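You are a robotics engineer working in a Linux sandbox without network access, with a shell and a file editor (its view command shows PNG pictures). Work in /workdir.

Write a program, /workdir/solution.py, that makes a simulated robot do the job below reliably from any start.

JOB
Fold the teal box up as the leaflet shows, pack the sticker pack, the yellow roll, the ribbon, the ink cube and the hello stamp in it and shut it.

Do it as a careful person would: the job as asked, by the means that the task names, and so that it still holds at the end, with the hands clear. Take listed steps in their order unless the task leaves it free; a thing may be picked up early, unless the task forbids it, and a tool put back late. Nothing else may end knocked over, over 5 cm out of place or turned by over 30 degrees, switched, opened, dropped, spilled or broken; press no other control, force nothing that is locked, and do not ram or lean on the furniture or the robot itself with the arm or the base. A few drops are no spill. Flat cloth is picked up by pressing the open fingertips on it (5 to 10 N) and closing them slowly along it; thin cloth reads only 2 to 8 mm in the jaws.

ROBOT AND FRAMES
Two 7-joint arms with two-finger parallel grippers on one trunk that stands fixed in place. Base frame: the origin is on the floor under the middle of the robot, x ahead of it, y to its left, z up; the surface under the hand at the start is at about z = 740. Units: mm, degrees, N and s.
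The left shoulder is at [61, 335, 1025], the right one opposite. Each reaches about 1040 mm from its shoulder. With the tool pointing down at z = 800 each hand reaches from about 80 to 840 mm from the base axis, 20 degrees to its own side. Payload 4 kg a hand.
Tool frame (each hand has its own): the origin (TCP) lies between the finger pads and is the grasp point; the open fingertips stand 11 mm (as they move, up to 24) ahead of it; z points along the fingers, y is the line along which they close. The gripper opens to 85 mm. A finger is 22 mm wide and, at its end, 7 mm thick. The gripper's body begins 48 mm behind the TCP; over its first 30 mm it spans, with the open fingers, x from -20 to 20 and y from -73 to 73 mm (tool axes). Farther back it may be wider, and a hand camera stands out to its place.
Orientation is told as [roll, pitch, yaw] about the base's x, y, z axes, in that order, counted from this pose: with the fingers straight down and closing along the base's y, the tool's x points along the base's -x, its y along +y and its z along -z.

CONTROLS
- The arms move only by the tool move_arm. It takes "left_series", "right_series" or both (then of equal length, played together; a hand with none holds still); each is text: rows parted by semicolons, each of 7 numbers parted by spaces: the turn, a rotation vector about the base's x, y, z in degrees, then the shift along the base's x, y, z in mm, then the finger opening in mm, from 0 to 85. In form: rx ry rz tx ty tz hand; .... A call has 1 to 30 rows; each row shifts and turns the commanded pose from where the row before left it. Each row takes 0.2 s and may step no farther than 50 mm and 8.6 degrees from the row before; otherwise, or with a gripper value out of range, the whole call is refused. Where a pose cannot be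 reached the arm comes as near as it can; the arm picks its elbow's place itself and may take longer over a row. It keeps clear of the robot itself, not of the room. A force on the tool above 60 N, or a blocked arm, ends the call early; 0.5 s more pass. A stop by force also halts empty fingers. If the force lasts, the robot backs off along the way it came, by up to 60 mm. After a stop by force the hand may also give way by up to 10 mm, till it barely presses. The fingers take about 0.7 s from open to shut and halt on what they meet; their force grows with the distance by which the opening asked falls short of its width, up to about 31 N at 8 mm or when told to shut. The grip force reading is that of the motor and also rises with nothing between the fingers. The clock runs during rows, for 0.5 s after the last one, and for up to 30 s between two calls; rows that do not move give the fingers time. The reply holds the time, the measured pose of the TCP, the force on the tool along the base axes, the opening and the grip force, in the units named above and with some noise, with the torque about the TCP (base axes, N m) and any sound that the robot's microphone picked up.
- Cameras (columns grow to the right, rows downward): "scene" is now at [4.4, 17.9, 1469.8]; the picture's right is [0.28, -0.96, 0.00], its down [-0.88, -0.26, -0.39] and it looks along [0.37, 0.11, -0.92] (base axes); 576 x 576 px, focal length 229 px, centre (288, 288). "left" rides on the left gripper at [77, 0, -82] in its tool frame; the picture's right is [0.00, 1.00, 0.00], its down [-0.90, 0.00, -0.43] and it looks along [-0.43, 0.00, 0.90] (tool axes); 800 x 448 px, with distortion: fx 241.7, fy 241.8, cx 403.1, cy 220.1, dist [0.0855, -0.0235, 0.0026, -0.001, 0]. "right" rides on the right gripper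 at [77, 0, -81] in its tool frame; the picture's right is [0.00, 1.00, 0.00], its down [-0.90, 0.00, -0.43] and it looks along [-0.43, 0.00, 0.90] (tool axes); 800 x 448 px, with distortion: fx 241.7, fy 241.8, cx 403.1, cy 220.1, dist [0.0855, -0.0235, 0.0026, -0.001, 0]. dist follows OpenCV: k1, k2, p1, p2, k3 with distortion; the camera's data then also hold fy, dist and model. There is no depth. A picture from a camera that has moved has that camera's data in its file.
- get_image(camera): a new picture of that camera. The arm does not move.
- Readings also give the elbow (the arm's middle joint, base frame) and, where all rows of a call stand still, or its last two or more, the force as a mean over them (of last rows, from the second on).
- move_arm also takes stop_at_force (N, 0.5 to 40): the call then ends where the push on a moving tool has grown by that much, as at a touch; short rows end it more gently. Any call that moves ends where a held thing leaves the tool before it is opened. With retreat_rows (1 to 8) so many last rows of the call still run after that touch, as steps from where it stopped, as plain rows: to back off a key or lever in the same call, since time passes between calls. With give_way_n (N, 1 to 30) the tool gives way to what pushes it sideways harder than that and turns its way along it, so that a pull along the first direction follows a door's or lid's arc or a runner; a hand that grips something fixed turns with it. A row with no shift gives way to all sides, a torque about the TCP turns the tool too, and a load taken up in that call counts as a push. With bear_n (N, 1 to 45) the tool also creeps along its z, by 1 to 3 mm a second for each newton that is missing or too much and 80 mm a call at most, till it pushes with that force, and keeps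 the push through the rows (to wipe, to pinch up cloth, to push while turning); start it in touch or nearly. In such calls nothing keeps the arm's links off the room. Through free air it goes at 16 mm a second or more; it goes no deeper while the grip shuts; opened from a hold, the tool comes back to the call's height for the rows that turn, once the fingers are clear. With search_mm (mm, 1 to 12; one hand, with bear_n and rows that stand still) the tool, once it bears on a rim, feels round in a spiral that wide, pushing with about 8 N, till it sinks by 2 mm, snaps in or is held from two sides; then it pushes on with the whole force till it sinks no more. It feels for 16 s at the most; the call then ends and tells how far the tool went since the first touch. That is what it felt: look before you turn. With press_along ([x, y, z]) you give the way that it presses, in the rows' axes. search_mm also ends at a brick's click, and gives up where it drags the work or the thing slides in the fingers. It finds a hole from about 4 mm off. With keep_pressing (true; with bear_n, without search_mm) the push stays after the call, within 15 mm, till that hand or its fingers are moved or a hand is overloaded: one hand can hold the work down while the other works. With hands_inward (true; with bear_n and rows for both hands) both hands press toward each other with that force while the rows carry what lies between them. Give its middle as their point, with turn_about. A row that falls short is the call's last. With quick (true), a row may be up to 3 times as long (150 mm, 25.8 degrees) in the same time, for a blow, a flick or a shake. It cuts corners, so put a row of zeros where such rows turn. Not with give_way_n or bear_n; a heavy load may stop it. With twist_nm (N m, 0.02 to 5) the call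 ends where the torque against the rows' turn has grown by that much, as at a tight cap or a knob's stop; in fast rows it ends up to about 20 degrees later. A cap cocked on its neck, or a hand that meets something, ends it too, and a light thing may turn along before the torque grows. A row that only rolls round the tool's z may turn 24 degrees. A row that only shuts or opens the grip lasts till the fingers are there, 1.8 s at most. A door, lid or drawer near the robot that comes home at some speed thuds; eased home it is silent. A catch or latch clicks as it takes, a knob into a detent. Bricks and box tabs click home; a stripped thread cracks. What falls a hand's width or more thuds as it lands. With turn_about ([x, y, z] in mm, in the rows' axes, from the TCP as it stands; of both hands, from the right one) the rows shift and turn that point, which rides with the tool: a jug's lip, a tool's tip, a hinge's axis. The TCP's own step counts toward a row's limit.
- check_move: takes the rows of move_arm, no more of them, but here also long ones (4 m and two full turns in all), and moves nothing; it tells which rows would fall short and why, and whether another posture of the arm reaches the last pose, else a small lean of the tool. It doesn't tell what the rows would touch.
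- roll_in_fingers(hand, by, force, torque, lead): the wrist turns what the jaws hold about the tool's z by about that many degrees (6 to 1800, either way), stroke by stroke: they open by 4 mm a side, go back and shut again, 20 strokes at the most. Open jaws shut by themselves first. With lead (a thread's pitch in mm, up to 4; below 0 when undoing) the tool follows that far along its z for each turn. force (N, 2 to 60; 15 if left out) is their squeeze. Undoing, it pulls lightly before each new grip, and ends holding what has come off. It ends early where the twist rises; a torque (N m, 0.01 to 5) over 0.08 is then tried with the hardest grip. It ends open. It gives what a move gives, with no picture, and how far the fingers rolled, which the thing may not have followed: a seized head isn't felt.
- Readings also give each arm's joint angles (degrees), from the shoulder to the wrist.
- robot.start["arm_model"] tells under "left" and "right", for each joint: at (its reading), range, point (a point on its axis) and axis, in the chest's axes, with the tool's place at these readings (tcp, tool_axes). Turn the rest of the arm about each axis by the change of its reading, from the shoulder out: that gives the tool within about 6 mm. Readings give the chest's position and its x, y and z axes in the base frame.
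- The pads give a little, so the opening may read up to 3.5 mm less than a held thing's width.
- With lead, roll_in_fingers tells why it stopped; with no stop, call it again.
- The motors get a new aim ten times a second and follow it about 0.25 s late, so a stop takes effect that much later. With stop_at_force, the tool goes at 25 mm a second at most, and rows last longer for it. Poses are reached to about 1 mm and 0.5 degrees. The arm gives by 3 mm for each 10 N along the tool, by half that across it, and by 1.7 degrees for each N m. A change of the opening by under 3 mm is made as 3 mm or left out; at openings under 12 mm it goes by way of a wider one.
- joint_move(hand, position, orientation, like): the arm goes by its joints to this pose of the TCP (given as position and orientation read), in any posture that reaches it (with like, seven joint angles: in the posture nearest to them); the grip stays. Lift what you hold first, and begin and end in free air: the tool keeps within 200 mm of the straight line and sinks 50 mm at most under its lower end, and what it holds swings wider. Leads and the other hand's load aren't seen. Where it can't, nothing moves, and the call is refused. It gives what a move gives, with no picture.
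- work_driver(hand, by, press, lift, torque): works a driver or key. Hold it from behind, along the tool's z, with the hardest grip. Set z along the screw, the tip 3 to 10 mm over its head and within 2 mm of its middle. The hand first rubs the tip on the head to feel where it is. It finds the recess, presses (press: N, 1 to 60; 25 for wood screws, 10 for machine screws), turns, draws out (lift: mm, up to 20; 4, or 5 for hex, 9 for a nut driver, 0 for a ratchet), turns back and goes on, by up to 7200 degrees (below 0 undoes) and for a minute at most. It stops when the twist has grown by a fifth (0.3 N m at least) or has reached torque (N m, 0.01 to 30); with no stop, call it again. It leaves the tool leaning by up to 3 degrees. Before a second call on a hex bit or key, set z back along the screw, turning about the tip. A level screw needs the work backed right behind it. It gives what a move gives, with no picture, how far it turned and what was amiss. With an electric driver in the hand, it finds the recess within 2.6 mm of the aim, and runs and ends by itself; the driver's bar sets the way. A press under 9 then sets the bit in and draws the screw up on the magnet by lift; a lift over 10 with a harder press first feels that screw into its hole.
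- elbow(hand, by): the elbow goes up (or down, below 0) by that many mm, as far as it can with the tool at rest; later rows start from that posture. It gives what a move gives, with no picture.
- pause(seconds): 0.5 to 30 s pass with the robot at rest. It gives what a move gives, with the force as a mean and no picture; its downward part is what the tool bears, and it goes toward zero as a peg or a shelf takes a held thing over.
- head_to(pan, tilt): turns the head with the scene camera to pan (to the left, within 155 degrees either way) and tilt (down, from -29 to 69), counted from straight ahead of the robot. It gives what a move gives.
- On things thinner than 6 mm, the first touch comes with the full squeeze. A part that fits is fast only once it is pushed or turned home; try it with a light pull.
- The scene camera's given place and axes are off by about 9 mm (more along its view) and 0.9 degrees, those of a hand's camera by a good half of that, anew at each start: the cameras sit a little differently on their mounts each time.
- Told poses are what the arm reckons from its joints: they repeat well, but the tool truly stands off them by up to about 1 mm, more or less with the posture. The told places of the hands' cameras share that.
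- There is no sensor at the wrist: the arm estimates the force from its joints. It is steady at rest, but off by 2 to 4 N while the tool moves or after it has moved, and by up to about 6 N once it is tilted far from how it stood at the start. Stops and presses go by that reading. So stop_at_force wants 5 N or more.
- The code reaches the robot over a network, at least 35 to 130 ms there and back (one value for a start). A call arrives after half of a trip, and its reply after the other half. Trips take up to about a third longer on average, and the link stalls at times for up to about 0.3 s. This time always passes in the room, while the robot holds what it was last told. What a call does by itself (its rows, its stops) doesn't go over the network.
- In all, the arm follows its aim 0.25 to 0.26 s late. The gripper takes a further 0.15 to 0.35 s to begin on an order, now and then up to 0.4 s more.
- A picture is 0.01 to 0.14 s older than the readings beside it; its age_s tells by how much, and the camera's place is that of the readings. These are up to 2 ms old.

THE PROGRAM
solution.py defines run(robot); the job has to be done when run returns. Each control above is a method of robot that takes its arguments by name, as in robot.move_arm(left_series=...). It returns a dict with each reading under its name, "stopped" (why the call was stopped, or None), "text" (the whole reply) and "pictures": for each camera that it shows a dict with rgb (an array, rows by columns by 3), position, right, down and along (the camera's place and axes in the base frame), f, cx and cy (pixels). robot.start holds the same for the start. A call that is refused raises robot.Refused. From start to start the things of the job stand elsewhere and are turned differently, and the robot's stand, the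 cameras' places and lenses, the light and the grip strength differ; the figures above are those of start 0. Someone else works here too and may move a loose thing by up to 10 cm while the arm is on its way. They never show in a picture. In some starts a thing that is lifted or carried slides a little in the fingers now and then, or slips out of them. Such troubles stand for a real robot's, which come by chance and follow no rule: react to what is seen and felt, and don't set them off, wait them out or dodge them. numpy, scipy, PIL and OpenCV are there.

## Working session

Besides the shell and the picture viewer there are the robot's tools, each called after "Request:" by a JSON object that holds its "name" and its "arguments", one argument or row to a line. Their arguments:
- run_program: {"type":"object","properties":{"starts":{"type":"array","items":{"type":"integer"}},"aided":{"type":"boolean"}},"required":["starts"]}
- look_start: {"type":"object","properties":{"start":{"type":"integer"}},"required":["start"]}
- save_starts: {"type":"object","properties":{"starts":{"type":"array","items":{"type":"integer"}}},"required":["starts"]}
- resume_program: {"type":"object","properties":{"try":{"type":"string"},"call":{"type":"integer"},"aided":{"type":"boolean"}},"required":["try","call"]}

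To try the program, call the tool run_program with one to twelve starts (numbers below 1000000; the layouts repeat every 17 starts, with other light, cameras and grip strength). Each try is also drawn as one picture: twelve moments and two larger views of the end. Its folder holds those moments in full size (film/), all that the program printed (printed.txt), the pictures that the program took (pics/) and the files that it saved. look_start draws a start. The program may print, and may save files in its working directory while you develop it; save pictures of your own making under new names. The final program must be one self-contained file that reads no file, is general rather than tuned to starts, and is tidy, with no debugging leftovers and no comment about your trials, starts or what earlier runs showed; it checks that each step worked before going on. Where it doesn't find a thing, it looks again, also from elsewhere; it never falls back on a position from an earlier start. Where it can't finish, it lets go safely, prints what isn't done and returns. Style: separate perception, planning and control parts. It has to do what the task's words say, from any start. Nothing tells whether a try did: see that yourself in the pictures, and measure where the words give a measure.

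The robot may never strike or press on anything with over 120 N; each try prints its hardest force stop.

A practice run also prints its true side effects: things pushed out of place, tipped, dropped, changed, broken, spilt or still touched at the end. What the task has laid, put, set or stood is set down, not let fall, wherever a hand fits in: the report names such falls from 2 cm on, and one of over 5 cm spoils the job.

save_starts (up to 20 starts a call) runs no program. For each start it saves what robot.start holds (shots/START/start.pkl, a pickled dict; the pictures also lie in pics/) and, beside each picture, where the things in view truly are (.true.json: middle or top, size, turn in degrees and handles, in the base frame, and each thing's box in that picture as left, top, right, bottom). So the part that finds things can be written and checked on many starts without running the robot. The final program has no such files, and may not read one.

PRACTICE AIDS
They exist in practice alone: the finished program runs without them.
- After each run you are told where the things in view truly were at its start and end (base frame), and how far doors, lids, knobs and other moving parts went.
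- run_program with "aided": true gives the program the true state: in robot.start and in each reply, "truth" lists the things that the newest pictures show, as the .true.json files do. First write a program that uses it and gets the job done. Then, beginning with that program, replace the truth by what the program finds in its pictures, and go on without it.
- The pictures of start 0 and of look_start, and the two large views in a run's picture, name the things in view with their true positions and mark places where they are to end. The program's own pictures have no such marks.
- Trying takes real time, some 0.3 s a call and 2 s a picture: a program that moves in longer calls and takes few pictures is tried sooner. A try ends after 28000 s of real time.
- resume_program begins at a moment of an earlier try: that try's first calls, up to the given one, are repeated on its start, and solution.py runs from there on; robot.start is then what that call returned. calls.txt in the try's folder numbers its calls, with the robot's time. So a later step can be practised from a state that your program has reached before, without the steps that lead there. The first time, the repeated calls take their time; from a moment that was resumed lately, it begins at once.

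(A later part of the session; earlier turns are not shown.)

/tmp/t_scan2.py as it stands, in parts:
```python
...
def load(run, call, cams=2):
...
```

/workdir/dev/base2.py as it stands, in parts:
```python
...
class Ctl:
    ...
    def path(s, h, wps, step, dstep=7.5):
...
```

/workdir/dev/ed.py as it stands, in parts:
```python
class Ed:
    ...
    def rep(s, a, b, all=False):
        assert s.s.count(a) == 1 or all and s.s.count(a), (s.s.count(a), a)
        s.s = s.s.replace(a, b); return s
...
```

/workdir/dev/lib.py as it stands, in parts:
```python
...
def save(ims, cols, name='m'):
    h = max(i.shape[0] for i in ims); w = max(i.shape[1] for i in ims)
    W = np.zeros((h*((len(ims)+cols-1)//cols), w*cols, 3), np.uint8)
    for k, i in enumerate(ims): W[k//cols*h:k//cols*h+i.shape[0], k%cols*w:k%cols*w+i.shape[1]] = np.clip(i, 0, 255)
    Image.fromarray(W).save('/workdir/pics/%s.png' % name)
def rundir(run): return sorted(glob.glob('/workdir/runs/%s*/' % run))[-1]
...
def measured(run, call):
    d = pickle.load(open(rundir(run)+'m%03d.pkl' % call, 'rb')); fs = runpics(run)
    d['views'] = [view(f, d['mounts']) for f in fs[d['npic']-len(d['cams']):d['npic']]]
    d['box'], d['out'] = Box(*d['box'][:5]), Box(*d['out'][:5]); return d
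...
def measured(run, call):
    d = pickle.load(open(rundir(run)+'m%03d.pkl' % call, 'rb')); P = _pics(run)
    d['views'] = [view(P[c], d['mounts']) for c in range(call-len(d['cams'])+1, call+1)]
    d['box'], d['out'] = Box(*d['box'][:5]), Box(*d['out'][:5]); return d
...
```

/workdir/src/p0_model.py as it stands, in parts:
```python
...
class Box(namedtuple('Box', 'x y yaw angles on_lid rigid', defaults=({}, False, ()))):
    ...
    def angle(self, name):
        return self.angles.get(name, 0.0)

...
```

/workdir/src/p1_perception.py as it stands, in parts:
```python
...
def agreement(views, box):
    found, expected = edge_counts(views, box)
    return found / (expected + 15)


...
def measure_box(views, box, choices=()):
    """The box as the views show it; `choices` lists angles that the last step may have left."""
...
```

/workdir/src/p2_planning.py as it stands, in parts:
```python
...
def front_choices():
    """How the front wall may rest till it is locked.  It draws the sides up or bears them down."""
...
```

```bash
cd /workdir && sed -n 381,750p src/p3_control.py; cat dev/hook.py; cat dev/lib.py
```

```text
        """Pinches a standing wall and slides the box over the table."""
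        def act(_):
            if self.hold is None or self.hold.hand == hand:
                self.travel({hand: grip, other(hand): self.lookout(-SIGNS[hand] * 170, 0, -SIGNS[hand] * 180)}, 105)
            self.arms.settle(hand, above(grip, 100))
            self.arms.go(hand, grip, step=20)
            self.arms.go(hand, *[Pose(width=0)] * 4)
            if not 1.2 < self.arms.width(hand) < 14:
                raise Setback('the wall is not between the fingers')
            watch = Pose(vec(0, -SIGNS[hand] * 170, 0), self.arms.aim(other(hand)).attitude * vec(1, 0, 0))
            self.travel({other(hand): watch}, 150)
            obstacles = np.vstack([leaflet_points(self.table)[::18], self.clutter,
                                   *map(thing_points, self.things.values())])
            for place in sliding_path(self.box, self.box.moved(*goal[:3]), grip.position, obstacles):
                self.box = place
                self.arms.move({hand: [grip._replace(width=None), STILL], other(hand): [above(watch, 150)]}, step=15)
            self.arms.go(hand, *[Pose(width=grip.width)] * 3, above(grip, 105), step=25)

        self.achieve('sliding the box', lambda: self.box.distance_to(goal) < 12, act)

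    def fold_sides(self):
        """Raises one side, slides the blank by it to where there is room, raises the other."""
        first = first_side(self.box, self.table)
        self.fold_flat(*SIDES[first])
        fold = SIDES[first][0]
        grip = tips_at(fold.hinge + 2 * fold.out + 20 * fold.away + vec(0, 0, 15), (fold.yaw, *(10 * fold.away[:2])), 45)
        self.slide_box(work_place(self.box, self.table, self.things.values(), ROOM_TO_FOLD), fold.hand, grip)
        self.fold_flat(*SIDES['near' if first == 'far' else 'far'])

    def fold_ears(self):
        for ear, hold in EARS:
            self.fold_ear(ear, hold)
            if ear.name not in LOCKED_TRAY:
                self.settled[ear.name] = min(self.box.angle(ear.name), 88)

    def front_bend(self):
        return sum(map(self.box.angle, FRONT_WALL))

    def curl_front(self):
        """Makes the crease under the front wall give, and one of those above it."""
        def curled():
            return self.box.angle('front') > 20 and self.front_bend() - self.box.angle('front') > 42

        def act(attempt):
            front, bend = self.box.angle('front'), self.front_bend()
            start, first, second, back = bending_path(front, bend) if front > 20 else \
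                raising_path() if bend > 40 else curling_path()
            self.get_set(LEFT, start, HOLD_BACK, 125)
            if bend < 10:
                self.crack(FRONT_EDGE, 19 + 3 * attempt)
            else:
                self.arms.settle(LEFT, start, step=15)
            self.arms.go(LEFT, *first, step=5)
            self.arms.go(LEFT, *second, *[STILL] * 6, step=8)
            self.arms.go(LEFT, *back, above(back[-1], 125), step=12)

        self.achieve('raising the front wall', curled, act, front_choices())

    def roll_front(self):
        """Rolls the inner wall over the ears and works its tabs into their slots."""
        doubled = []

        def act(_):
            arms, clicks = self.arms, self.arms.clicks + 2
            start, over, down = rolling_path()
            self.get_set(LEFT, start, HOLD_BACK, 125)
            arms.settle(LEFT, start, step=20)
            arms.go(LEFT, *over, STILL, STILL, step=6)
            for pose in down:
                arms.go(LEFT, pose, *[STILL] * 3, step=5)
            doubled.append(self.rock_tabs_home())
            if doubled[-1] and arms.clicks < clicks:
                self.press_tabs_home(clicks)
            arms.go(LEFT, *[Pose(width=45)] * 4, above(arms.aim(LEFT), 110), step=20)
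            arms.shift(LEFT, 0, 60, 20, wait=1)

        self.achieve('locking the front wall', lambda: any(doubled) and self.front_bend() > 250, act,
                     front_choices() + [LOCKED_TRAY])

    def rock_tabs_home(self):
        """Shears the pinched inner wall up while its tabs drag on the floor, then down to the slots.

        Returns whether the inner wall has come to lie against the outer one.
        """
        arms = self.arms
        for _ in range(self.TRIES + 1):
            arms.go(LEFT, *rocking_path(*[0] * 5), step=5)
            if arms.width(LEFT) > 11.5:
                arms.go(LEFT, *rocking_path(7, 14, 20, 20, 12, 6, 0, 0, 0), step=5)
            if arms.width(LEFT) < 11.5:
                arms.go(LEFT, *rocking_path(-6, -12, -22, -22, -22, -12, -6, 0, 0), step=5)
                arms.go(LEFT, *[Pose(width=16)] * 4)
                return True
            arms.go(LEFT, *[Pose(width=arms.width(LEFT) + 7)] * 4)
        return False

    def press_tabs_home(self, clicks):
        """One hand presses on the rim while the other squeezes and eases the wall, till it clicks."""
        arms = self.arms
        arms.go(LEFT, *[Pose(width=0)] * 5)
        self.travel({RIGHT: RIM_PRESSER}, 105)
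        arms.settle(RIGHT, nudged(RIM_PRESSER, 0, 0, 6), step=20)
        free = arms.force(RIGHT)
        arms.go(RIGHT, nudged(RIM_PRESSER, 0, 0, -7), STILL, STILL, step=3)
        for force in (25, 25, 28, 28, 32, 32, 20):
            arms.shift(RIGHT, 0, 0, np.clip(((arms.force(RIGHT) - free)[2] - force) / 2, -6, 6), wait=1, step=3)
            arms.go(LEFT, *[Pose(width=13.5)] * 4)
            if arms.clicks >= clicks:
                break
            arms.go(LEFT, *[Pose(width=0)] * 6)
        arms.go(RIGHT, nudged(RIM_PRESSER, 0, 0, 12), step=6)
        self.travel({RIGHT: HOLD_BACK.pose}, 105)
        if arms.clicks < clicks:
            self.hold_down(HOLD_BACK)

    def fold_front(self):
        self.curl_front()
        self.roll_front()
        self.box = self.box.folded(LOCKED_TRAY)._replace(rigid=tuple(LOCKED_TRAY))

    def crease_back(self):
        """Creases the back wall by tipping the tray up over it, which leaves the lid lying flat."""
        goal = work_place(self.box, self.table, self.things.values(), ROOM_TO_TIP)
        if abs(goal.y - self.box.y) > 14 or abs(goal.x - self.box.x) > 20 or abs(self.box.yaw) > 5:
            self.slide_box(goal, LEFT, tips_at((0, 77.5, 22), (0, 0, 0), 35))

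        def act(_):
            tilt = int(self.box.angle('back'))
            self.get_set(LEFT, tray_lifter(tilt, -9), HOLD_BACK_WALL, 105 + 2 * tilt)
            self.arms.settle(LEFT, tray_lifter(tilt, -9), step=25)
            self.arms.go(LEFT, *[tray_lifter(a, 7) for a in (tilt, *range(tilt + 4, 30, 4))], STILL, STILL, step=6)
            self.arms.go(LEFT, *[tray_lifter(a, 6) for a in range(34, 96, 6)], *[STILL] * 20)
            self.arms.go(LEFT, *[tray_lifter(a, 4) for a in range(86, 55, -6)], tray_lifter(52, 0), tray_lifter(50, -30))

        self.box = self.box._replace(on_lid=True)
        self.achieve('creasing the back wall', lambda: self.box.angle('back') > 28, act,
                     [{'back': angle} for angle in np.arange(0, 61, 1.5)])

    def fold_lid(self):
        self.travel({RIGHT: LID_FOLDS[0].ready()}, 130)
        for fold in LID_FOLDS:
            self.fold_flat(fold, HOLD_LID)

    def lower_tray(self):
        def act(_):
            tilt = self.box.angle('back')
            self.travel({LEFT: on_rim(tilt + 6), RIGHT: Pose(vec(0, -290, 0), (-180, 0, 0), 0)}, 210)
            self.measure()
            self.arms.settle(LEFT, on_rim(tilt + 6), step=25)
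            self.arms.go(LEFT, *map(on_rim, np.linspace(tilt, 0, 9)), on_rim(0, 4), STILL, STILL, step=8)
            self.arms.go(LEFT, on_rim(0, -15), step=6)
            self.arms.go(LEFT, above(on_rim(0), 130))
            self.box = self.box._replace(on_lid=False)

        self.achieve('lowering the tray', lambda: not self.box.on_lid, act)

    # ---- packing ---------------------------------------------------------------------

    def notice(self, view, around=None):
        """Takes note of the things that a view shows and returns their names.

        The head sees less sharply than the hands, so it only tells where a thing has moved.
        """
        seen = find_things(view, self.table, self.box, around, self.fallen)
        missed = [known for name, known in self.things.items() if name not in seen]
        for name, thing in list(seen.items()):
            if name in self.things and math.dist(thing[1:3], self.things[name][1:3]) < 12:
                if view.camera != 'scene':
                    self.things[name] = thing
            elif in_tray(thing[1:4], self.box) and name not in self.lifted or is_part_of(thing, missed):
                del seen[name]
            else:
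                self.things[name] = thing
        return seen.keys()

    def plan(self, name):
        thing = self.things[name]
        others = [known for known in self.things.values() if known is not thing]
        obstacles = np.vstack([leaflet_points(self.table), box_points(self.box), self.clutter,
                               *map(thing_points, others)])
        packed = {known.name: in_box_frame(known, self.box) for known in others if in_tray(known[1:4], self.box)}
        queue = [thing] + [Thing(later, 0, 0, 0, 0) for later in SLOTS if later not in (name, *packed)]
        for slot in free_slots(queue, packed.values()):
            transfer = plan_transfer(thing, slot, self.box, obstacles)
            if transfer:
                return transfer
        return None

    def look_in(self, hand=LEFT):
        """Looks straight down into the tray."""
        self.stand_aside([other(hand)])
        yaw = 180 * SIGNS[hand] - self.box.yaw
        self.reach_over(hand, Pose(vec(-45, 0, 0), vec(yaw, 0, 0), 85), 150)
        view, = self.measure([hand])
        return self.notice(view, self.box[:2])

    def seek(self, name):
        """Looks for a thing in the tray, then all over the table."""
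        self.things.pop(name, None)
        if name in self.look_in():
            return
        self.stand_aside()
        if not any(name in self.notice(scene) for scene in self.scene_views()):
            for y in (0, 200, 400):
                point = vec(max(380, self.table.near + 120), y, TABLE_TOP)
                self.reach_over(LEFT, Pose(self.box.from_base(point), vec(170 - self.box.yaw, 0, 0), 85), 230)
                if name in self.notice(self.view(LEFT)):
                    return
            raise Setback('it is not to be seen')

    def home_in(self, name):
        """Brings a hand over the thing, till a close look shows it where the hand expects it."""
        for _ in range(self.TRIES):
            if name not in self.things:
                self.seek(name)
            known, transfer = self.things[name], self.plan(name)
            if transfer is None:
                del self.things[name]
                raise Setback('there is no room to take it')
            self.stand_aside([other(transfer.hand)])
            self.reach_over(transfer.hand, transfer.grasp, 105)
            if name not in self.notice(self.view(transfer.hand), known[1:3]):
                del self.things[name]
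            elif math.dist(known[1:3], self.things[name][1:3]) < 12:
                closer = self.plan(name)
                if closer and closer.hand == transfer.hand:
                    return closer
        raise Setback('it was not found at close range')

    def pick(self, name, transfer):
        """Takes a thing; a fallen one may turn out to lie otherwise than it seemed."""
        arms, hand, thing = self.arms, transfer.hand, self.things[name]
        widths = [way.kind.width for way in (thing.postures() if name in self.fallen else [thing])]
        self.reach_over(hand, transfer.grasp, 105)
        arms.settle(hand, nudged(transfer.grasp, 0, 0, 28), step=30)
        if arms.go(hand, transfer.grasp, step=10, stop_at_force=12):
            raise Setback('the fingers met something on their way down')
        arms.go(hand, *[Pose(width=min(widths) - 9)] * 5)
        width = min(widths, key=lambda width: abs(arms.width(hand) + 1 - width))
        if abs(arms.width(hand) + 1 - width) > 4:
            raise Setback('it is not between the fingers')
        self.lifted.add(name)
        self.load = transfer._replace(place=transfer.place._replace(width=transfer.place.width + width - thing.kind.width))

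    def place(self):
        arms, transfer, hand = self.arms, self.load, self.load.hand
        path = carrying_path(transfer, self.box, self.table)
        arms.go(hand, path[0], step=15, carrying=True)
        arms.fly({hand: [*path[1:], STILL]}, step=35, carrying=True)
        box = self.box
        self.measure([hand])
        if box.distance_to(self.box) > 20:
            raise Setback('the box has moved')
        arms.settle(hand, path[-1], carrying=True)
        arms.go(hand, nudged(transfer.place, 0, 0, -2)._replace(width=None), step=10, stop_at_force=7, carrying=True)
        if arms.aim(hand).position[2] > transfer.place.position[2] + 9:
            raise Setback('it does not go down to the floor')
        self.unload(transfer.place)

    def unload(self, pose):
        hand, self.load = self.load.hand, None
        self.arms.go(hand, *[Pose(width=pose.width)] * 4)
        self.arms.go(hand, above(self.arms.aim(hand), 90), step=20)

    def put_back(self):
        """Sets what a hand still holds down where it was taken from."""
        arms, load = self.arms, self.load
        if load and arms.width(load.hand) > arms.aims[load.hand].width + 3:
            grasp = load.grasp._replace(width=None)
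            lifted = above(arms.aim(load.hand), max(85, arms.aim(load.hand).position[2]))
            arms.go(load.hand, lifted, way_out(lifted, self.box, self.table),
                    way_out(above(grasp, 85), self.box, self.table), above(grasp, 85), nudged(grasp, 0, 0, 20))
            arms.go(load.hand, grasp, step=10, stop_at_force=7)
            self.unload(load.grasp)
        self.load = None

    def is_packed(self, name):
        return name in self.things and is_packed(self.things[name], self.box)

    def pack(self, name):
        for _ in range(2 * self.TRIES):
            if self.is_packed(name):
                return
            try:
                transfer = self.home_in(name)
                if not self.is_packed(name):
                    self.pick(name, transfer)
                    del self.things[name]
                    self.place()
                self.look_in(transfer.hand)
            except Setback as setback:
                print(f'packing the {name}: {setback}')
                if self.load:
                    self.fallen.add(name)
                self.recover()
                self.look_in()
        if not self.is_packed(name):
            raise Failure(f'the {name} could not be packed')

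    # ---- shutting --------------------------------------------------------------------

    def shut(self):
        def act(_):
            arms = self.arms
            start, path = lid_path(self.box.angle('back'), self.box.angle('lid'))
            self.travel({LEFT: on_rim(0), RIGHT: start}, 200)
            self.measure()
            arms.settle(LEFT, on_rim(0, -8), step=25)
            free = arms.force(LEFT)
            arms.go(LEFT, on_rim(0, 7), STILL, STILL, step=4)
            if (arms.force(LEFT) - free)[2] < 5:
                raise Setback('the front wall is not held down')
            arms.settle(RIGHT, start, step=25)
            arms.go(RIGHT, *path, STILL, STILL, step=12)
            arms.go(LEFT, on_rim(0, -8), nudged(on_rim(0, -8), 0, 45, 0), step=12)
            arms.move({RIGHT: [braced_pusher(a) for a in range(55, 71, 3)],
                       LEFT: [nudged(flap_pusher(70, 55), 0, 30, 0)]}, step=12)
            arms.settle(LEFT)
            arms.go(LEFT, *[flap_pusher(70, a) for a in range(50, 116, 5)], STILL, STILL, step=6)
            angles = range(72, 83, 2)
            arms.move({RIGHT: [braced_pusher(a) for a in angles] + [STILL] * 2,
                       LEFT: [flap_pusher(a, 185 - a) for a in angles]}, step=3)
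            arms.shift(LEFT, 0, 25, 5, step=8)
            arms.shift(LEFT, 0, 70, 60)
            arms.go(RIGHT, *[braced_pusher(a) for a in (84, 86, 88, 90)], braced_pusher(90, -2), *[STILL] * 10, step=3)
            arms.shift(RIGHT, 0, -4, 10, step=4)
            arms.shift(RIGHT, 0, -4, 25, wait=10, step=4)
            arms.shift(RIGHT, 0, -40, 110, wait=5, step=20)
            self.box = self.box.folded({'back': 88, 'lid': 91, 'flap': 87})

        for name in SLOTS:
            self.pack(name)
        self.achieve('shutting the lid', lambda: self.box.angle('back') > 80 and self.box.angle('back') + self.box.angle('lid') > 176,
                     act, lid_choices())

    def give_up(self):
        try:
            self.release()
        except Setback as setback:
            print(f'drawing back: {setback}')

    # ---- the whole -------------------------------------------------------------------

    def steps(self):
        return [('finding the blank', self.survey),
                ('the sides', self.fold_sides),
                ('the ears', self.fold_ears),
                ('the front wall', self.fold_front),
                ('the back wall', self.crease_back),
                ('the wings and the flap', self.fold_lid),
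                ('setting the tray down', self.lower_tray),
                *[(f'packing the {name}', lambda name=name: self.pack(name)) for name in SLOTS],
                ('shutting the box', self.shut)]


def run(robot):
    job = Job(robot)
    steps = job.steps()
    for index, (_, step) in enumerate(steps):
        try:
            step()
        except (Failure, Setback) as problem:
            print(f'Stopped, since {problem}. Not done: ' + ', '.join(name for name, _ in steps[index:]) + '.')
            job.give_up()
            return
    print('The box is folded, packed and shut.')


# ---- practice hook ----
import pickle as _pk, sys as _sys, traceback as _tb
np.set_printoptions(suppress=True, precision=1, linewidth=200)
_RESUME = None
_STOP_AFTER = None
_WATCH = ()
_N = {'left side': 'far side', 'right side': 'near side', 'left front ear': 'far front ear', 'left back ear': 'far back ear', 'right front ear': 'near front ear',
      'right back ear': 'near back ear', 'front wall': 'front', 'wall top': 'rim', 'inner wall': 'inner', 'back wall': 'back', 'lid': 'lid', 'lid flap': 'flap',
      'left lid wing': 'far wing', 'right lid wing': 'near wing'}
class _Log:
    def __init__(s, robot):
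        s.robot, s.start, s.Refused, s.n, s.t, s.truth, s.f, s.npic = robot, robot.start, robot.Refused, 0, 0, {}, open('log.txt', 'w'), 0
        s.states = {}
    def dump(s):
        job = s.job
        s.states[s.n] = (s.n, s.step, dict(settled=dict(job.settled), fallen=set(job.fallen), lifted=set(job.lifted), mounts=job.mounts, clutter=job.clutter, table=job.table and tuple(job.table), things={n: tuple(t) for n, t in job.things.items()},
                         hold=next((k for k, v in globals().items() if k.startswith('HOLD_') and v is job.hold), None), box=tuple(job.box), aims={h: tuple(a) for h, a in job.arms.aims.items()}))
    def say(s, *a): print('%d t%.0f' % (s.n, s.t), *a, file=s.f, flush=True)
    def __getattr__(s, name):
        def call(**k):
            r = getattr(s.robot, name)(**k); s.n += 1; s.t = r.get('time', s.t)
            for t in (r.get('truth') or []): s.truth[t['name']] = t
            fr = _sys._getframe(1)
            while fr.f_code.co_name in ('move', 'go', 'shift', 'settle', 'view', '<listcomp>'): fr = fr.f_back
            if name == 'move_arm':
                heard = re.search(r'heard:[^\n]*', r['text'])
                s.say('  .', fr.f_code.co_name, fr.f_lineno, *['%s %s F%s w%.1f' % (h[0], s.job.box.from_base(r[h+'_position']).round(), (vec(*r[h+'_ft_force']) @ about_z(s.job.box.yaw)).round(), r[h+'_width']) for h in HANDS],
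                      s.job.angles(*_WATCH), heard.group(0) if heard else '', r['stopped'] or '', r['text'] if 'out of reach' in r['text'] else '')
            else: s.npic += name == 'get_image'; s.say('  .', name, k, 'pic', s.npic)
            s.dump()
            return r
        return call
def _dev(robot):
    log = _Log(robot); job = Job(log); log.job = job
    mb = measure_box
    def measure_box2(views, box, choices=()):
        b = mb(views, box, choices); T = log.truth
        out = ['M', *['%.2f' % agreement([v], b) for v in views], 'all %.2f' % agreement(views, b), vec(*b[:3])]
        if 'teal box' in T:
            t = T['teal box']; c = (b.frames()[0][0] @ vec(0, 0, 1.5)+b.frames()[1][0])
            out += ['err', vec(c[0]-t['centre'][0], c[1]-t['centre'][1], wrap(b.yaw-t['yaw']-180))]
        for k, n in _N.items():
            t = T.get('teal box '+k, {}).get('now')
            if n in b.angles or (t and abs(t) > 3): out.append('%s %.0f/%s' % (''.join(w[0] for w in n.split()) if ' ' in n else n, b.angle(n), '?' if t is None else '%.0f' % t))
        log.say(*out)
        _pk.dump(dict(npic=log.npic, cams=[v.camera for v in views], box=tuple(box), choices=list(choices), out=tuple(b), mounts=job.mounts,
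                      truth={n: T.get('teal box '+k, {}).get('now') for k, n in _N.items()}), open('m%03d.pkl' % log.n, 'wb'))
        return b
    globals()['measure_box'] = measure_box2
    ft = find_things
    def find_things2(view, table, box, around=None, fallen=()):
        things = ft(view, table, box, around, fallen); out = []
        for n, t in things.items():
            tr = log.truth.get(n)
            out.append("%s %s" % (n.split()[-1]+"_SIDE"*t.on_side, np.r_[box.from_base((t.x, t.y, 0))[:2], t.yaw-box.yaw]) + (' e%s' % vec(t.x-tr['centre'][0], t.y-tr['centre'][1], 0 if t.kind.round else wrap(t.yaw-tr['yaw'], 90)) if tr else ''))
        log.say('T', view.camera, *out); return things
    globals()['find_things'] = find_things2
    globals()['print'] = lambda *a, **k: (__import__('builtins').print(*a, **k), None if 'file' in k else log.say('!!', *a))
    steps = job.steps(); log.step = 0
    def angles(*names): return ' '.join('%s=%.1f' % (n, log.truth.get('teal box '+k, {}).get('now', -99)) for k, n in _N.items() if n in names)
    job.log, job.angles = log, angles
    if _RESUME:
        log.n, log.step, state = _pk.load(open(_RESUME, 'rb'))
        job.box = Box(*state['box'][:5]); job.box = job.box.folded(LOCKED_TRAY)._replace(rigid=tuple(LOCKED_TRAY)) if log.step > 3 else job.box; job.settled = {'far back ear': 88, 'near back ear': 88} if log.step > 2 else state.get('settled', {}); job.lifted = state.get('lifted', set(list(SLOTS)[:max(0, log.step-7)])); job.fallen = state.get('fallen', set()); job.arms.aims = {h: Pose(*a) for h, a in state['aims'].items()}
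        job.mounts, job.clutter, job.table = state['mounts'], state['clutter'], Table(*state['table'])
        job.things = {n: Thing(*t) for n, t in state['things'].items()}
        job.hold = state['hold'] and globals()[state['hold']]
    try:
        if 'experiment' in globals():
            if not experiment(job, job.arms): return
        for i, (name, step) in list(enumerate(steps))[log.step:]:
            log.step = i; log.dump(); log.say('=====', i, name)
            try: step()
            except (Failure, Setback) as p:
                print('Stopped at', name, p); job.give_up(); return
            if i == _STOP_AFTER: break
        print('done t=%.0f' % log.t)
    finally:
        log.dump(); _pk.dump(log.states, open('states.pkl', 'wb'))
run = _dev
import json, glob, os, sys, time, pickle
from PIL import Image
for _f in sorted(glob.glob('/workdir/src/p*.py')):
    exec(compile(open(_f).read(), _f, 'exec'))
np.set_printoptions(suppress=True, precision=2, linewidth=200)
def pic(path):
    d = json.load(open(path.replace('.png', '.json'))); d['rgb'] = np.array(Image.open(path).convert('RGB')); return d
def view(path, mounts={}):
    cam = path[:-4].split('_')[-1]
    return View(cam, pic(path), mounts.get(cam))
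def truth(n):
    out = {}
    for cam in ('left', 'right', 'scene'):
        for t in json.load(open('/workdir/shots/%d/pics/000_%s.true.json' % (n, cam)))['things']: out[t['name']] = t
    return out
def true_box(n):
    t = truth(n % 17)['teal box']; return Box(t['centre'][0], t['centre'][1], t['yaw'] % 360-180)
def overlay(v, box, sc=1, reach=4):
    im = cv2.resize(v.rgb.astype(np.uint8), None, fx=sc, fy=sc, interpolation=cv2.INTER_CUBIC)
    e = expected_edges(v, box); s = seen_edges(e, reach)
    for P, col in ((e.pixels, (255,0,0)), (s.pixels, (255,255,0))):
        for p in P: cv2.circle(im, tuple(int(round(((x+.5)*sc-.5)*16)) for x in p), 12, col, -1, cv2.LINE_AA, 4)
    return im
def save(ims, cols, name='m'):
    h = max(i.shape[0] for i in ims); w = max(i.shape[1] for i in ims)
    W = np.zeros((h*((len(ims)+cols-1)//cols), w*cols, 3), np.uint8)
    for k, i in enumerate(ims): W[k//cols*h:k//cols*h+i.shape[0], k%cols*w:k%cols*w+i.shape[1]] = np.clip(i, 0, 255)
    Image.fromarray(W).save('/workdir/pics/%s.png' % name)
def rundir(run): return sorted(glob.glob('/workdir/runs/%s*/' % run))[-1]
def runpics(run): return sorted(f for f in glob.glob(rundir(run)+'pics/*.png') if not f.split('/')[-1].startswith('000'))
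def measured(run, call):
    d = pickle.load(open(rundir(run)+'m%03d.pkl' % call, 'rb')); fs = runpics(run)
    d['views'] = [view(f, d['mounts']) for f in fs[d['npic']-len(d['cams']):d['npic']]]
    d['box'], d['out'] = Box(*d['box'][:5]), Box(*d['out'][:5]); return d
def _pics(run):
    fs = runpics(run); calls = [int(l.split()[0]) for l in open(rundir(run)+'log.txt') if ' get_image ' in l]
    return dict(zip(calls, fs[len(fs)-len(calls):]))
def measured(run, call):
    d = pickle.load(open(rundir(run)+'m%03d.pkl' % call, 'rb')); P = _pics(run)
    d['views'] = [view(P[c], d['mounts']) for c in range(call-len(d['cams'])+1, call+1)]
    d['box'], d['out'] = Box(*d['box'][:5]), Box(*d['out'][:5]); return d
def seen(run, call):
    s = pickle.load(open(rundir(run)+'states.pkl', 'rb'))[call][2]
    return view(_pics(run)[call], s['mounts']), Table(*s['table']), Box(*s['box'][:5])
```

```bash
cd /workdir && cat lg.sh l2.sh sum.sh; cat dev/bf.py; W=220 ./lg.sh 072 "" 120 150 | head -30
```

```text
#!/bin/bash
# lg.sh run [all] [from] [to]
f=$(ls -d /workdir/runs/$1*/ | tail -1)log.txt
if [ "$2" = all ]; then awk -v a=${3:-0} -v b=${4:-9999} '$1>=a && $1<=b' $f | grep -v get_image | sed 's/\. / /g; s/\.\]/]/g; s/  */ /g; s/\[ /[/g; s/-0\([] ]\)/0\1/g'; else grep -v '^[0-9]* t[0-9]*   \.' $f | awk -v a=${3:-0} -v b=${4:-9999} '$1>=a && $1<=b' | sed 's/  */ /g; s/\[ /[/g'; fi | cut -c1-${W:-260}
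#!/bin/bash
# l2.sh [run] : left hand only log of newest (or given) run
r=${1:-$(ls runs | tail -1)}; W=400 ./lg.sh $r all ${2:-0} ${3:-999} | sed 's/ r \[[^]]*\] F\[[^]]*\] w[0-9.]*//; s/near side/ns/; s/near front ear/nfe/; s/far side/fs/; s/^\([0-9]*\) t[0-9]* /\1 /; s/; the commanded.*//' | cut -c1-${C:-170}
#!/bin/bash
# sum.sh run-prefix : step times, setbacks, last measure
for d in /workdir/runs/$1*/; do echo "## $(basename $d)"; awk '/=====/{printf "%s@%s ", $4, $1} END{print ""}' $d/log.txt; grep '!!' $d/log.txt | cut -c1-170; grep ' M ' $d/log.txt | tail -1 | sed 's/  */ /g; s/.*err/err/' | cut -c1-220; done
exec(open('/workdir/dev/lib.py').read())
from multiprocessing import Pool
def cases():
    for d in sorted(glob.glob('/workdir/runs/0[456]*/log.txt')):
        run = d.split('/')[-2]
        if int(run[:3]) < 49 or not os.path.exists(rundir(run)+'states.pkl'): continue
        for l in open(d):
            if ' M ' not in l or 'err' not in l: continue
            c = int(l.split()[0])
            try: m = pickle.load(open(rundir(run)+'m%03d.pkl' % c, 'rb'))
            except Exception: continue
            if m['choices'] and 'rim' in m['choices'][0] and m['truth']['front'] is not None:
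                yield run, c, vec(*m['out'][:3])-vec(*map(float, re.search(r'err \[([^\]]*)\]', l)[1].split()))
def one(a):
    run, c, true = a; d = measured(run, c); T = d['truth']; t = time.time()
    b = measure_box(d['views'], d['box'], front_choices()+[LOCKED_TRAY])
    e = vec(*[b.angle(n)-T[n] for n in ('front', 'rim', 'inner', 'far side', 'near side')])
    return run, c, np.round([T[n] for n in ('front', 'rim', 'inner', 'far side', 'near side')]), e.round(), (vec(*b[:2])-true[:2]).round(1), round(agreement(d['views'], b), 2), round(time.time()-t, 1)
if __name__ == '__main__':
    if len(sys.argv) > 1: exec(open(sys.argv[1]).read())
    with Pool(2) as p: R = p.map(one, list(cases()))
    for r in R:
        if abs(r[3][0]) > 6 or abs(r[3][1:3].sum()) > 20 or np.abs(r[3][3:]).max() > 6 or np.abs(r[4]).max() > 2.6 or r[5] < 0.45: print(*r)
    print(len(R), 'agreement', np.mean([r[5] for r in R]), 'time', np.mean([r[6] for r in R]))
123 t0 ===== 3 the front wall
130 t294 M 0.76 0.36 all 0.65 [419.7 -240.2 -0.4] err [-0.3 0.8 0.6] fs 67/66 ns 67/67 ffe 87/88 fbe 90/89 nfe 88/89 nbe 89/88 front 0/38 rim 50/9 inner 45/40
137 t321 M 0.75 0.40 all 0.68 [419.9 -240.5 -0.5] err [-0.1 0.5 0.5] fs 69/66 ns 67/67 ffe 86/88 fbe 91/89 nfe 88/89 nbe 88/88 front 9/38 rim 50/8 inner 45/39
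144 t348 M 0.80 0.41 all 0.71 [419.8 -240.1 -0.4] err [-0.2 0.9 0.6] fs 68/66 ns 67/67 ffe 87/88 fbe 90/89 nfe 88/89 nbe 88/88 front 8/38 rim 50/8 inner 45/38
```

```bash
cd /workdir && cat > dev/lf.py <<'E'
exec(open('/workdir/dev/lib.py').read())
rows=[]
for d in sorted(glob.glob('/workdir/runs/0[4567]*/log.txt')):
    run = d.split('/')[-2]
    if int(run[:3]) < 49 or not os.path.exists(rundir(run)+'states.pkl'): continue
    for l in open(d):
        if ' M ' not in l or 'err' not in l: continue
        c = int(l.split()[0])
        try: m = pickle.load(open(rundir(run)+'m%03d.pkl' % c, 'rb'))
        except Exception: continue
        if m['choices'] and 'rim' in m['choices'][0] and m['truth']['front'] is not None:
            T=m['truth']; rows.append((tuple(int(round(T[n])) for n in ('front','rim','inner','far side','near side')), run, c))
for r in sorted(rows):
    if r[0][0]<85: print(r[0], r[1][:12], r[2], end=' | ')
E
python3 dev/lf.py
```

```text
(6, 40, 12, 77, 80) 062_start17 130 | (6, 41, 13, 76, 81) 066_start46 123 | (7, 43, 13, 76, 81) 066_start46 130 | (7, 44, 13, 76, 81) 066_start46 137 | (7, 44, 13, 76, 81) 066_start46 144 | (7, 45, 9, 77, 79) 066_start48 114 | (7, 45, 13, 76, 81) 066_start46 151 | (7, 46, 9, 77, 79) 066_start48 121 | (7, 46, 13, 76, 81) 066_start46 158 | (7, 47, 9, 77, 79) 066_start48 128 | (7, 48, 9, 77, 79) 066_start48 135 | (7, 48, 9, 77, 79) 066_start48 142 | (7, 49, 9, 77, 79) 066_start48 149 | (10, 49, 7, 80, 80) 068_start57 124 | (24, 53, 10, 84, 83) 055_start18 124 | (29, 51, 10, 84, 85) 065_start42 130 | (31, 49, 10, 84, 83) 068_start59 123 | (32, 46, 14, 83, 84) 049_start4 123 | (33, 38, 20, 84, 85) 055_start73 122 | (33, 48, 12, 83, 85) 055_start92 113 | (34, 46, 13, 83, 84) 064_start32 123 | (34, 46, 13, 83, 86) 055_start54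 123 | (34, 48, 10, 84, 84) 064_start30 124 | (34, 48, 12, 84, 86) 055_start110 122 | (35, 42, 16, 82, 85) 068_start48 120 | (36, 6, 52, 83, 85) 064_start33 120 | (36, 46, 10, 84, 85) 053_start14 112 | (36, 46, 12, 83, 83) 068_start56 121 | (37, 5, 51, 84, 86) 066_start45 113 | (37, 9, 49, 83, 85) 068_start50 113 | (37, 9, 49, 83, 85) 068_start71 125 | (38, 7, 49, 83, 84) 068_start51 121 | (38, 8, 37, 66, 67) 072_start52 151 | (38, 8, 37, 66, 67) 072_start52 158 | (38, 8, 37, 66, 67) 072_start52 165 | (38, 8, 38, 66, 67) 072_start52 144 | (38, 8, 39, 66, 67) 072_start52 137 | (38, 9, 40, 66, 67) 072_start52 130 | (38, 10, 47, 84, 84) 066_start41 112 | (38, 42, 13, 76, 81) 067_start46 131 | (38, 44, 12, 85, 84) 068_start53 122 | (38, 45, 11, 84, 85) 049_start14 112 | (38, 49, 7, 80, 80) 068_start57 131 | (39, 4, 52, 86, 86) 057_start21 122 | (39, 5, 52, 85, 84) 065_start41 111 | (39, 5, 52, 85, 86) 064_start29 135 | (39, 5, 52, 86, 87) 065_start43 111 | (39, 7, 50, 87, 84) 049_start6 123 | (39, 43, 13, 86, 85) 066_start47 132 | (40, 4, 51, 85, 83) 065_start44 122 | (40, 5, 51, 84, 85) 057_start26 111 | (40, 5, 51, 85, 85) 049_start0 121 | (40, 6, 50, 84, 85) 068_start49 123 | (40, 9, 48, 83, 85) 064_start27 122 | (40, 43, 12, 85, 84) 065_start35 122 | (41, 4, 51, 85, 86) 068_start55 137 | (41, 7, 49, 86, 85) 055_start36 123 | (41, 8, 48, 85, 86) 057_start28 110 | (42, 1, 52, 86, 85) 056_start36 123 | (51, 57, 51, 84, 85) 053_start14 127 | (52, 33, 72, 86, 85) 055_start36 150 | (52, 34, 72, 86, 85) 055_start36 179 | (52, 35, 72, 86, 85) 055_start36 207 | (52, 36, 72, 86, 85) 055_start36 237 | (52, 51, 27, 84, 83) 068_start57 144 | (52, 57, 34, 83, 84) 049_start4 140 | (52, 57, 41, 83, 84) 049_start4 162 | (52, 57, 44, 84, 85) 049_start14 130 | (52, 57, 47, 83, 83) 068_start56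 148 | (52, 57, 48, 83, 84) 049_start4 184 | (52, 57, 52, 84, 83) 068_start59 151 | (52, 57, 54, 84, 83) 055_start18 152 | (52, 57, 54, 84, 85) 049_start14 152 | (52, 57, 58, 85, 85) 065_start42 158 | (53, 27, 8, 76, 76) 061_start17 128 | (54, 13, 10, 67, 67) 057_start23 130 | (55, 10, 11, 66, 67) 068_start58 113 | (55, 12, 8, 65, 66) 064_start17 128 | (55, 13, 8, 66, 67) 057_start17 121 | (55, 13, 11, 66, 67) 065_start34 121 | (55, 26, 8, 74, 74) 063_start17 129 | (55, 51, 9, 83, 84) 063_start17 157 | (56, 9, 10, 66, 67) 068_start52 122 | (56, 11, 12, 67, 67) 066_start35 122 | (56, 12, 50, 82, 82) 066_start35 149 | (56, 14, 45, 81, 81) 057_start23 157 | (56, 15, 48, 82, 82) 065_start34 148 | (57, 10, 46, 79, 79) 068_start58 140 | (57, 51, 10, 83, 84) 057_start17 149 | (57, 52, 10, 83, 83) 064_start17 156 | (67, 42, 13, 83, 79) 068_start52 180 | (67, 42, 13, 83, 79) 068_start52 186 | (67, 43, 13, 83, 82) 068_start52 174 | (67, 46, 14, 84, 85) 068_start52 222 | 
```

```bash
cd /workdir && cat dev/ed.py && cat > /tmp/e1.py <<'E'
import sys; sys.path.insert(0,'/workdir/dev')
from ed import Ed
e = Ed(2)
e.rep("""    curled = itertools.product(range(22, 58, 7), (6, 30, 50), (10, 30, 51, 72), (84,), (84,))
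    sagged = [(55, rim, 9, side, side) for rim, side in ((13, 66), (20, 71), (27, 76))]
    return [dict(zip(names, angles)) for angles in (*cracked, *curled, *sagged)]
""", """    curled = itertools.product(range(22, 58, 7), (6, 30, 50), (10, 30, 51, 72), (84,), (84,))
    bent = itertools.product((31, 38, 45), (8, 45), (10, 30, 40, 50))
    sagged = [(55, rim, 9, side, side) for rim, side in ((13, 66), (20, 71), (27, 76))]
    return [dict(zip(names, angles)) for angles in (*cracked, *curled, *bent, *sagged)]
""")
e.save()
E
python3 /tmp/e1.py && cat > /tmp/t.py <<'E'
exec(open('/workdir/dev/lib.py').read())
for run, c in (('072',130),('072',137),('072',165),('067_start46',131),('068_start57',131)):
    d = measured(run, c); T = d['truth']; t=time.time()
    b = measure_box(d['views'], d['box'], front_choices())
    print(run, c, [(round(b.angle(n)), round(T[n])) for n in ('front','rim','inner','far side','near side')], round(agreement(d['views'], b),2), round(time.time()-t,1))
E
OMP_NUM_THREADS=1 python3 /tmp/t.py
```

```text
class Ed:
    def __init__(s, n): s.p = [f for f in __import__('glob').glob('/workdir/src/p%d*.py' % n)][0]; s.s = open(s.p).read()
    def rep(s, a, b, all=False):
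        assert s.s.count(a) == 1 or all and s.s.count(a), (s.s.count(a), a)
        s.s = s.s.replace(a, b); return s
    def between(s, a, b, new):
        i = s.s.index(a); j = s.s.index(b, i); s.s = s.s[:i]+new+s.s[j:]; return s
    def save(s): open(s.p, 'w').write(s.s)
072 130 [(37, 38), (10, 9), (42, 40), (67, 66), (67, 67)] 0.8 14.7
072 137 [(34, 38), (42, 8), (8, 39), (69, 66), (67, 67)] 0.82 13.7
072 165 [(37, 38), (7, 8), (39, 37), (68, 66), (67, 67)] 0.82 16.4
067_start46 131 [(36, 38), (47, 42), (10, 13), (76, 76), (82, 81)] 0.73 17.9
068_start57 131 [(37, 38), (47, 49), (10, 7), (78, 80), (81, 80)] 0.75 18.0
```

```bash
cd /workdir && ./l2.sh 068_start57 131 165; echo; ./l2.sh 068_start52 122 175
```

```text
131 M 0.78 0.33 all 0.66 [448.7 -294.4 -0.3] err [-0.3 0.6 0.7] fs 82/80 ns 81/80 ffe 85/86 fbe 91/90 nfe 85/86 nbe 85/85 front 37/38 rim 49/49 inner 8/7
132 fly 1384 l [-41 169 126] F[1 -1 -2] w40.9 front=37.9 rim=48.7 inner=6.6 
133 act 1707 l [-41 169 64] F[1 -1 0] w40.9 front=37.9 rim=48.7 inner=6.6 
134 act 1708 l [-42 64 64] F[-2 4 10] w36.9 front=91.3 rim=81.9 inner=19.7 
135 act 1710 l [-42 66 64] F[-3 6 19] w31.2 front=91.2 rim=82.9 inner=21.7 
136 act 1710 l [-42 67 64] F[-4 4 25] w27.9 front=91.2 rim=80.6 inner=27.2 
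137 act 1710 l [-42 69 64] F[-6 6 34] w26.4 front=91.1 rim=77.8 inner=34.6 
138 act 1710 l [-41 73 49] F[0 -1 0] w18.4 front=90.2 rim=98.0 inner=57.5 stopped in row 4 (left hand): the force on the tool passed its limit at 60 N (the readings are f
138 !! locking the front wall: stopped in row 4 (left hand): the force on the tool passed its limit at 60 N (the readings are from after the stop)
139 release 1573 l [-41 73 51] F[0 0 2] w47.1 front=86.3 rim=85.9 inner=40.9 
140 release 1575 l [-41 73 151] F[1 0 -2] w46.7 front=51.7 rim=51.1 inner=26.9 
141 release 1575 l [-40 73 150] F[1 1 -1] w46.7 front=51.7 rim=51.1 inner=26.9 
142 fly 1384 l [-1 151 201] F[0 -1 0] w0.0 front=51.7 rim=51.1 inner=26.9 
144 M 0.92 0.89 all 0.92 [449.5 -295.2 -0.4] err [0.5 -0.2 0.6] fs 84/84 ns 84/83 ffe 85/86 fbe 91/90 nfe 84/85 nbe 87/85 front 50/52 rim 51/51 inner 30/27
145 fly 1384 l [-43 172 126] F[0 -1 -2] w40.1 front=51.7 rim=51.1 inner=26.9 
146 fly 1389 l [-41 169 125] F[2 0 0] w40.1 front=51.7 rim=51.1 inner=26.9 
148 M 0.63 0.86 all 0.77 [450.7 -294 -0.5] err [1.7 1 0.5] fs 84/84 ns 84/83 ffe 86/86 fbe 90/90 nfe 85/85 nbe 86/85 front 51/52 rim 50/51 inner 30/27
149 hold_down 1579 l [-42 168 125] F[1 0 -1] w40.1 front=51.7 rim=51.1 inner=26.9 
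150 hold_down 1580 l [-42 168 125] F[1 0 -1] w40.1 front=51.7 rim=51.1 inner=26.9 
151 press 1399 l [-43 168 125] F[1 0 -1] w40.1 front=51.7 rim=51.1 inner=26.9 
152 press 1407 l [-43 168 125] F[1 0 -1] w40.1 front=51.7 rim=51.1 inner=26.9 
153 press 1407 l [-43 168 125] F[1 0 -1] w40.1 front=51.7 rim=51.1 inner=26.9 
154 M 0.57 all 0.57 [448.4 -292.9 -0.1] err [-0.6 2.1 0.9] fs 88/84 ns 83/83 ffe 86/86 fbe 89/90 nfe 85/85 nbe 85/85 front 54/52 rim 50/51 inner 29/27
155 act 1707 l [-42 169 64] F[1 0 -2] w40.1 front=51.7 rim=51.1 inner=26.9 
156 act 1708 l [-42 65 58] F[0 0 3] w34.8 front=88.2 rim=79.4 inner=39.7 
157 act 1710 l [-42 68 52] F[1 1 5] w29.6 front=87.5 rim=90.8 inner=43.3 
158 act 1710 l [-42 70 47] F[0 -3 5] w23.9 front=88.9 rim=97.1 inner=50.4 
159 act 1710 l [-42 71 43] F[0 -1 2] w21.3 front=88.8 rim=97.1 inner=58.9 stopped in row 5 (left hand): the held thing left the tool
160 act 1710 l [-42 71 43] F[0 -2 7] w21.3 front=88.9 rim=97.5 inner=59.2 
161 act 1710 l [-42 72 42] F[-1 -2 12] w20.3 front=88.6 rim=96.3 inner=62.2 
162 act 1710 l [-42 72 42] F[-2 -6 10] w19.6 front=88.6 rim=92.4 inner=67.8 
163 rock_tabs_home 1727 l [-42 73 42] F[1 -8 3] w19.2 front=88.6 rim=90.7 inner=70.3 
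164 rock_tabs_home 1729 l [-42 75 44] F[1 -2 7] w14.8 front=88.8 rim=76.1 inner=93.2 
165 rock_tabs_home 1734 l [-41 73 46] F[0 -2 1] w22.4 front=87.5 rim=75.0 inner=80.4 

122 M 0.81 0.70 all 0.80 [419.9 -240.7 -0.5] err [-0.1 0.3 0.5] fs 69/66 ns 66/67 ffe 87/153 fbe 89/89 nfe 85/89 nbe 90/88 front 53/56 rim 14/9 inner 10/10
123 fly 1384 l [-43 169 125] F[0 0 0] w40.3 front=55.7 rim=9.1 inner=10.3 
124 act 1707 l [-42 169 64] F[0 0 0] w40.3 front=55.7 rim=9.1 inner=10.3 
125 act 1708 l [-41 63 61] F[1 1 7] w39.1 front=105.7 rim=24.8 inner=22.2 
126 act 1710 l [-41 64 59] F[1 -2 15] w35.7 front=100.6 rim=29.1 inner=27.5 
127 act 1710 l [-41 66 59] F[1 1 22] w30.0 front=101.2 rim=29.9 inner=30.3 
128 act 1710 l [-41 67 56] F[1 -2 24] w28.9 front=103.8 rim=39.4 inner=21.9 
129 act 1710 l [-41 68 54] F[0 -3 31] w30.0 front=103.6 rim=40.4 inner=23.5 
130 act 1710 l [-40 69 55] F[0 2 4] w30.0 front=102.8 rim=39.7 inner=23.4 stopped in row 4 (left hand): the held thing left the tool
131 act 1710 l [-40 69 53] F[1 -5 28] w30.0 front=103.0 rim=41.8 inner=22.3 
132 rock_tabs_home 1727 l [-41 74 49] F[2 1 20] w30.0 front=104.3 rim=42.5 inner=25.3 
133 rock_tabs_home 1729 l [-41 85 40] F[-1 15 12] w0.0 front=108.2 rim=21.3 inner=13.3 
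134 rock_tabs_home 1731 l [-41 81 38] F[1 6 6] w0.0 front=120.6 rim=21.6 inner=13.5 
135 rock_tabs_home 1732 l [-41 81 39] F[-1 5 4] w16.7 front=117.8 rim=21.6 inner=13.5 
136 press_tabs_home 1740 l [-41 83 38] F[-1 6 3] w0.0 front=113.8 rim=21.6 inner=13.4 
137 let_go 1504 l [-40 80 39] F[2 1 2] w0.0 front=99.8 rim=22.4 inner=13.5 
138 travel 1523 l [-41 80 38] F[1 1 2] w0.0 front=99.6 rim=22.7 inner=13.5 
139 fly 1384 l [-42 80 39] F[1 1 0] w0.0 front=89.3 rim=25.0 inner=15.4 
140 press_tabs_home 1742 l [-42 80 39] F[1 1 0] w0.0 front=96.8 rim=36.6 inner=19.9 
141 press_tabs_home 1744 l [-42 80 39] F[1 1 0] w0.0 front=97.4 rim=47.3 inner=21.1 
142 press_tabs_home 1746 l [-42 80 39] F[1 1 0] w0.0 front=97.3 rim=50.0 inner=19.9 
143 press_tabs_home 1747 l [-42 81 38] F[1 1 1] w14.1 front=97.0 rim=52.6 inner=18.9 
144 press_tabs_home 1750 l [-42 81 39] F[1 1 1] w0.0 front=96.8 rim=55.0 inner=18.0 
145 press_tabs_home 1746 l [-42 81 39] F[1 1 1] w0.0 front=96.7 rim=56.4 inner=17.0 
146 press_tabs_home 1747 l [-42 81 39] F[0 1 0] w14.1 front=96.5 rim=58.0 inner=16.5 
147 press_tabs_home 1750 l [-42 80 39] F[1 0 1] w0.0 front=96.2 rim=59.6 inner=15.9 
148 press_tabs_home 1746 l [-42 80 39] F[1 0 1] w0.0 front=96.2 rim=61.7 inner=13.9 
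149 press_tabs_home 1747 l [-42 80 39] F[1 0 1] w14.1 front=96.0 rim=63.1 inner=13.4 
150 press_tabs_home 1750 l [-42 81 38] F[1 1 1] w0.0 front=95.7 rim=64.6 inner=12.9 
151 press_tabs_home 1746 l [-42 80 38] F[1 1 1] w0.0 front=95.6 rim=65.6 inner=12.2 
152 press_tabs_home 1747 l [-42 81 39] F[1 1 1] w14.1 front=95.4 rim=66.8 inner=11.7 
153 press_tabs_home 1750 l [-42 81 39] F[1 2 0] w0.0 front=95.2 rim=67.9 inner=11.4 
154 press_tabs_home 1746 l [-42 81 39] F[1 2 0] w0.0 front=95.0 rim=69.8 inner=9.6 
155 press_tabs_home 1747 l [-42 81 39] F[1 0 2] w14.1 front=94.8 rim=70.9 inner=9.2 
156 press_tabs_home 1750 l [-42 81 38] F[1 1 1] w0.0 front=94.5 rim=72.1 inner=8.8 
157 press_tabs_home 1746 l [-42 81 38] F[1 1 1] w0.0 front=94.4 rim=73.0 inner=8.1 
158 press_tabs_home 1747 l [-42 81 38] F[1 1 1] w14.1 front=94.2 rim=73.8 inner=8.0 
159 press_tabs_home 1750 l [-42 81 39] F[0 -1 1] w0.0 front=94.0 rim=74.8 inner=7.6 
160 press_tabs_home 1746 l [-42 81 39] F[0 -1 1] w0.0 front=93.8 rim=75.1 inner=7.6 
161 press_tabs_home 1747 l [-42 81 39] F[1 0 0] w14.1 front=93.7 rim=75.5 inner=7.6 
162 press_tabs_home 1750 l [-42 81 38] F[0 0 0] w0.0 front=93.6 rim=75.8 inner=7.7 
163 press_tabs_home 1751 l [-41 81 38] F[0 0 0] w0.0 front=90.8 rim=51.6 inner=15.3 
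164 travel 1523 l [-41 81 38] F[0 0 0] w0.0 front=77.1 rim=45.7 inner=13.9 
165 fly 1384 l [-41 81 39] F[1 1 0] w0.0 front=71.9 rim=44.3 inner=13.6 
166 fly 1389 l [-42 81 38] F[1 1 0] w0.0 front=71.8 rim=44.3 inner=13.6 
167 hold_down 1579 l [-42 81 38] F[0 1 1] w0.0 front=71.7 rim=44.3 inner=13.6 
168 hold_down 1580 l [-42 81 39] F[0 0 0] w0.0 front=71.4 rim=44.2 inner=13.6 
169 press 1399 l [-42 82 39] F[1 0 0] w0.0 front=71.0 rim=44.2 inner=13.6 
170 press 1407 l [-42 81 39] F[-1 2 1] w0.0 front=71.6 rim=44.1 inner=13.6 
171 act 1714 l [-43 79 109] F[1 0 0] w45.2 front=67.1 rim=42.6 inner=13.3 
172 act 1715 l [-43 140 128] F[2 0 1] w45.2 front=67.1 rim=42.6 inner=13.3 
174 M 0.01 0.01 all 0.01 [419.2 -240.6 -0.3] err [-42.8 8.4 -27.3] fs 66/83 ns 66/82 ffe 87/92 fbe 88/89 nfe 85/92 nbe 88/80 front 55/67 rim 13/43 inner 9/13
174 !! locking the front wall: the box is not where it was
175 release 1575 l [-43 139 148] F[1 1 0] w45.2 front=67.0 rim=42.5 inner=13.3 
```

```bash
cd /workdir && for d in runs/06[4-8]*/; do echo -n "$(basename $d): "; grep 'rock_tabs_home' $d/log.txt | sed 's/.* l \[[^]]*\] F\[[^]]*\] w\([0-9.]*\) r.*/\1/' | tr '\n' ' '; echo; done | cut -c1-150
```

```text
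064_start17: 44.0 40.0 53.6 31.9 34.1 34.7 48.7 33.2 35.3 49.3 33.2 35.3 49.6 33.5 35.3 49.6 20.5 18.9 26.0 17.7 16.7 23.9 16.4 15.5 23.6 14.3 14.3 21
064_start27: 9.2 9.2 16.3 
064_start29: 9.2 9.2 16.4 
064_start30: 19.5 14.7 21.8 9.3 9.3 16.3 
064_start32: 19.5 15.5 23.6 12.7 10.5 9.6 16.4 
064_start33: 9.2 9.2 16.4 
065_start34: 40.8 37.1 49.6 34.0 34.7 47.6 34.3 34.7 47.9 34.7 35.4 49.0 34.7 35.4 49.0 9.2 9.2 16.3 
065_start35: 
065_start41: 9.7 9.2 16.5 
065_start42: 20.0 18.1 25.6 18.1 15.5 23.2 14.4 14.8 22.8 13.6 14.4 21.6 12.5 14.0 21.6 9.2 9.2 16.4 
065_start43: 9.2 9.2 16.5 
065_start44: 9.2 9.2 16.0 
066_start35: 41.2 39.5 52.4 34.7 34.7 47.3 34.7 35.3 48.4 34.7 35.3 47.9 34.7 35.3 47.9 9.2 9.2 16.5 
066_start41: 9.2 9.2 16.5 
066_start45: 9.3 9.3 16.4 
066_start46: 
066_start47: 19.3 14.8 22.0 13.7 12.1 19.3 9.5 9.5 16.4 
066_start48: 
067_start46: 19.5 15.6 23.7 12.7 9.1 9.1 16.4 
068_start48: 20.4 16.1 24.0 15.6 14.4 22.1 12.7 13.9 22.1 12.5 13.9 20.9 9.1 9.6 16.3 
068_start49: 9.3 9.3 16.8 
068_start50: 9.2 9.2 16.5 
068_start51: 9.2 9.2 16.7 
068_start52: 30.0 0.0 0.0 16.7 34.6 35.3 46.4 32.3 35.3 46.7 33.1 35.3 46.7 33.1 35.0 46.4 32.7 35.0 46.4 19.8 14.8 22.0 9.5 9.9 16.3 
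068_start53: 19.5 16.5 24.0 15.6 15.3 23.1 12.0 9.3 9.3 16.5 
068_start55: 9.3 9.3 16.5 
068_start56: 20.0 18.4 26.4 17.9 17.6 25.3 16.8 17.3 24.8 16.3 16.8 24.0 15.7 16.0 24.0 17.3 14.4 21.6 11.2 9.6 15.7 
068_start57: 19.2 14.8 22.4 12.7 12.3 19.2 9.7 16.3 16.3 16.3 9.7 16.3 
068_start58: 38.5 34.6 46.1 32.8 34.9 46.4 33.5 35.3 46.4 33.8 34.9 46.4 33.5 35.3 46.4 9.4 9.4 16.6 
068_start59: 20.8 18.8 26.5 18.5 18.0 25.5 17.2 16.8 24.5 16.5 16.0 23.2 15.2 15.2 22.8 14.0 10.5 9.2 16.5 
068_start71: 9.2 9.2 16.5 
```

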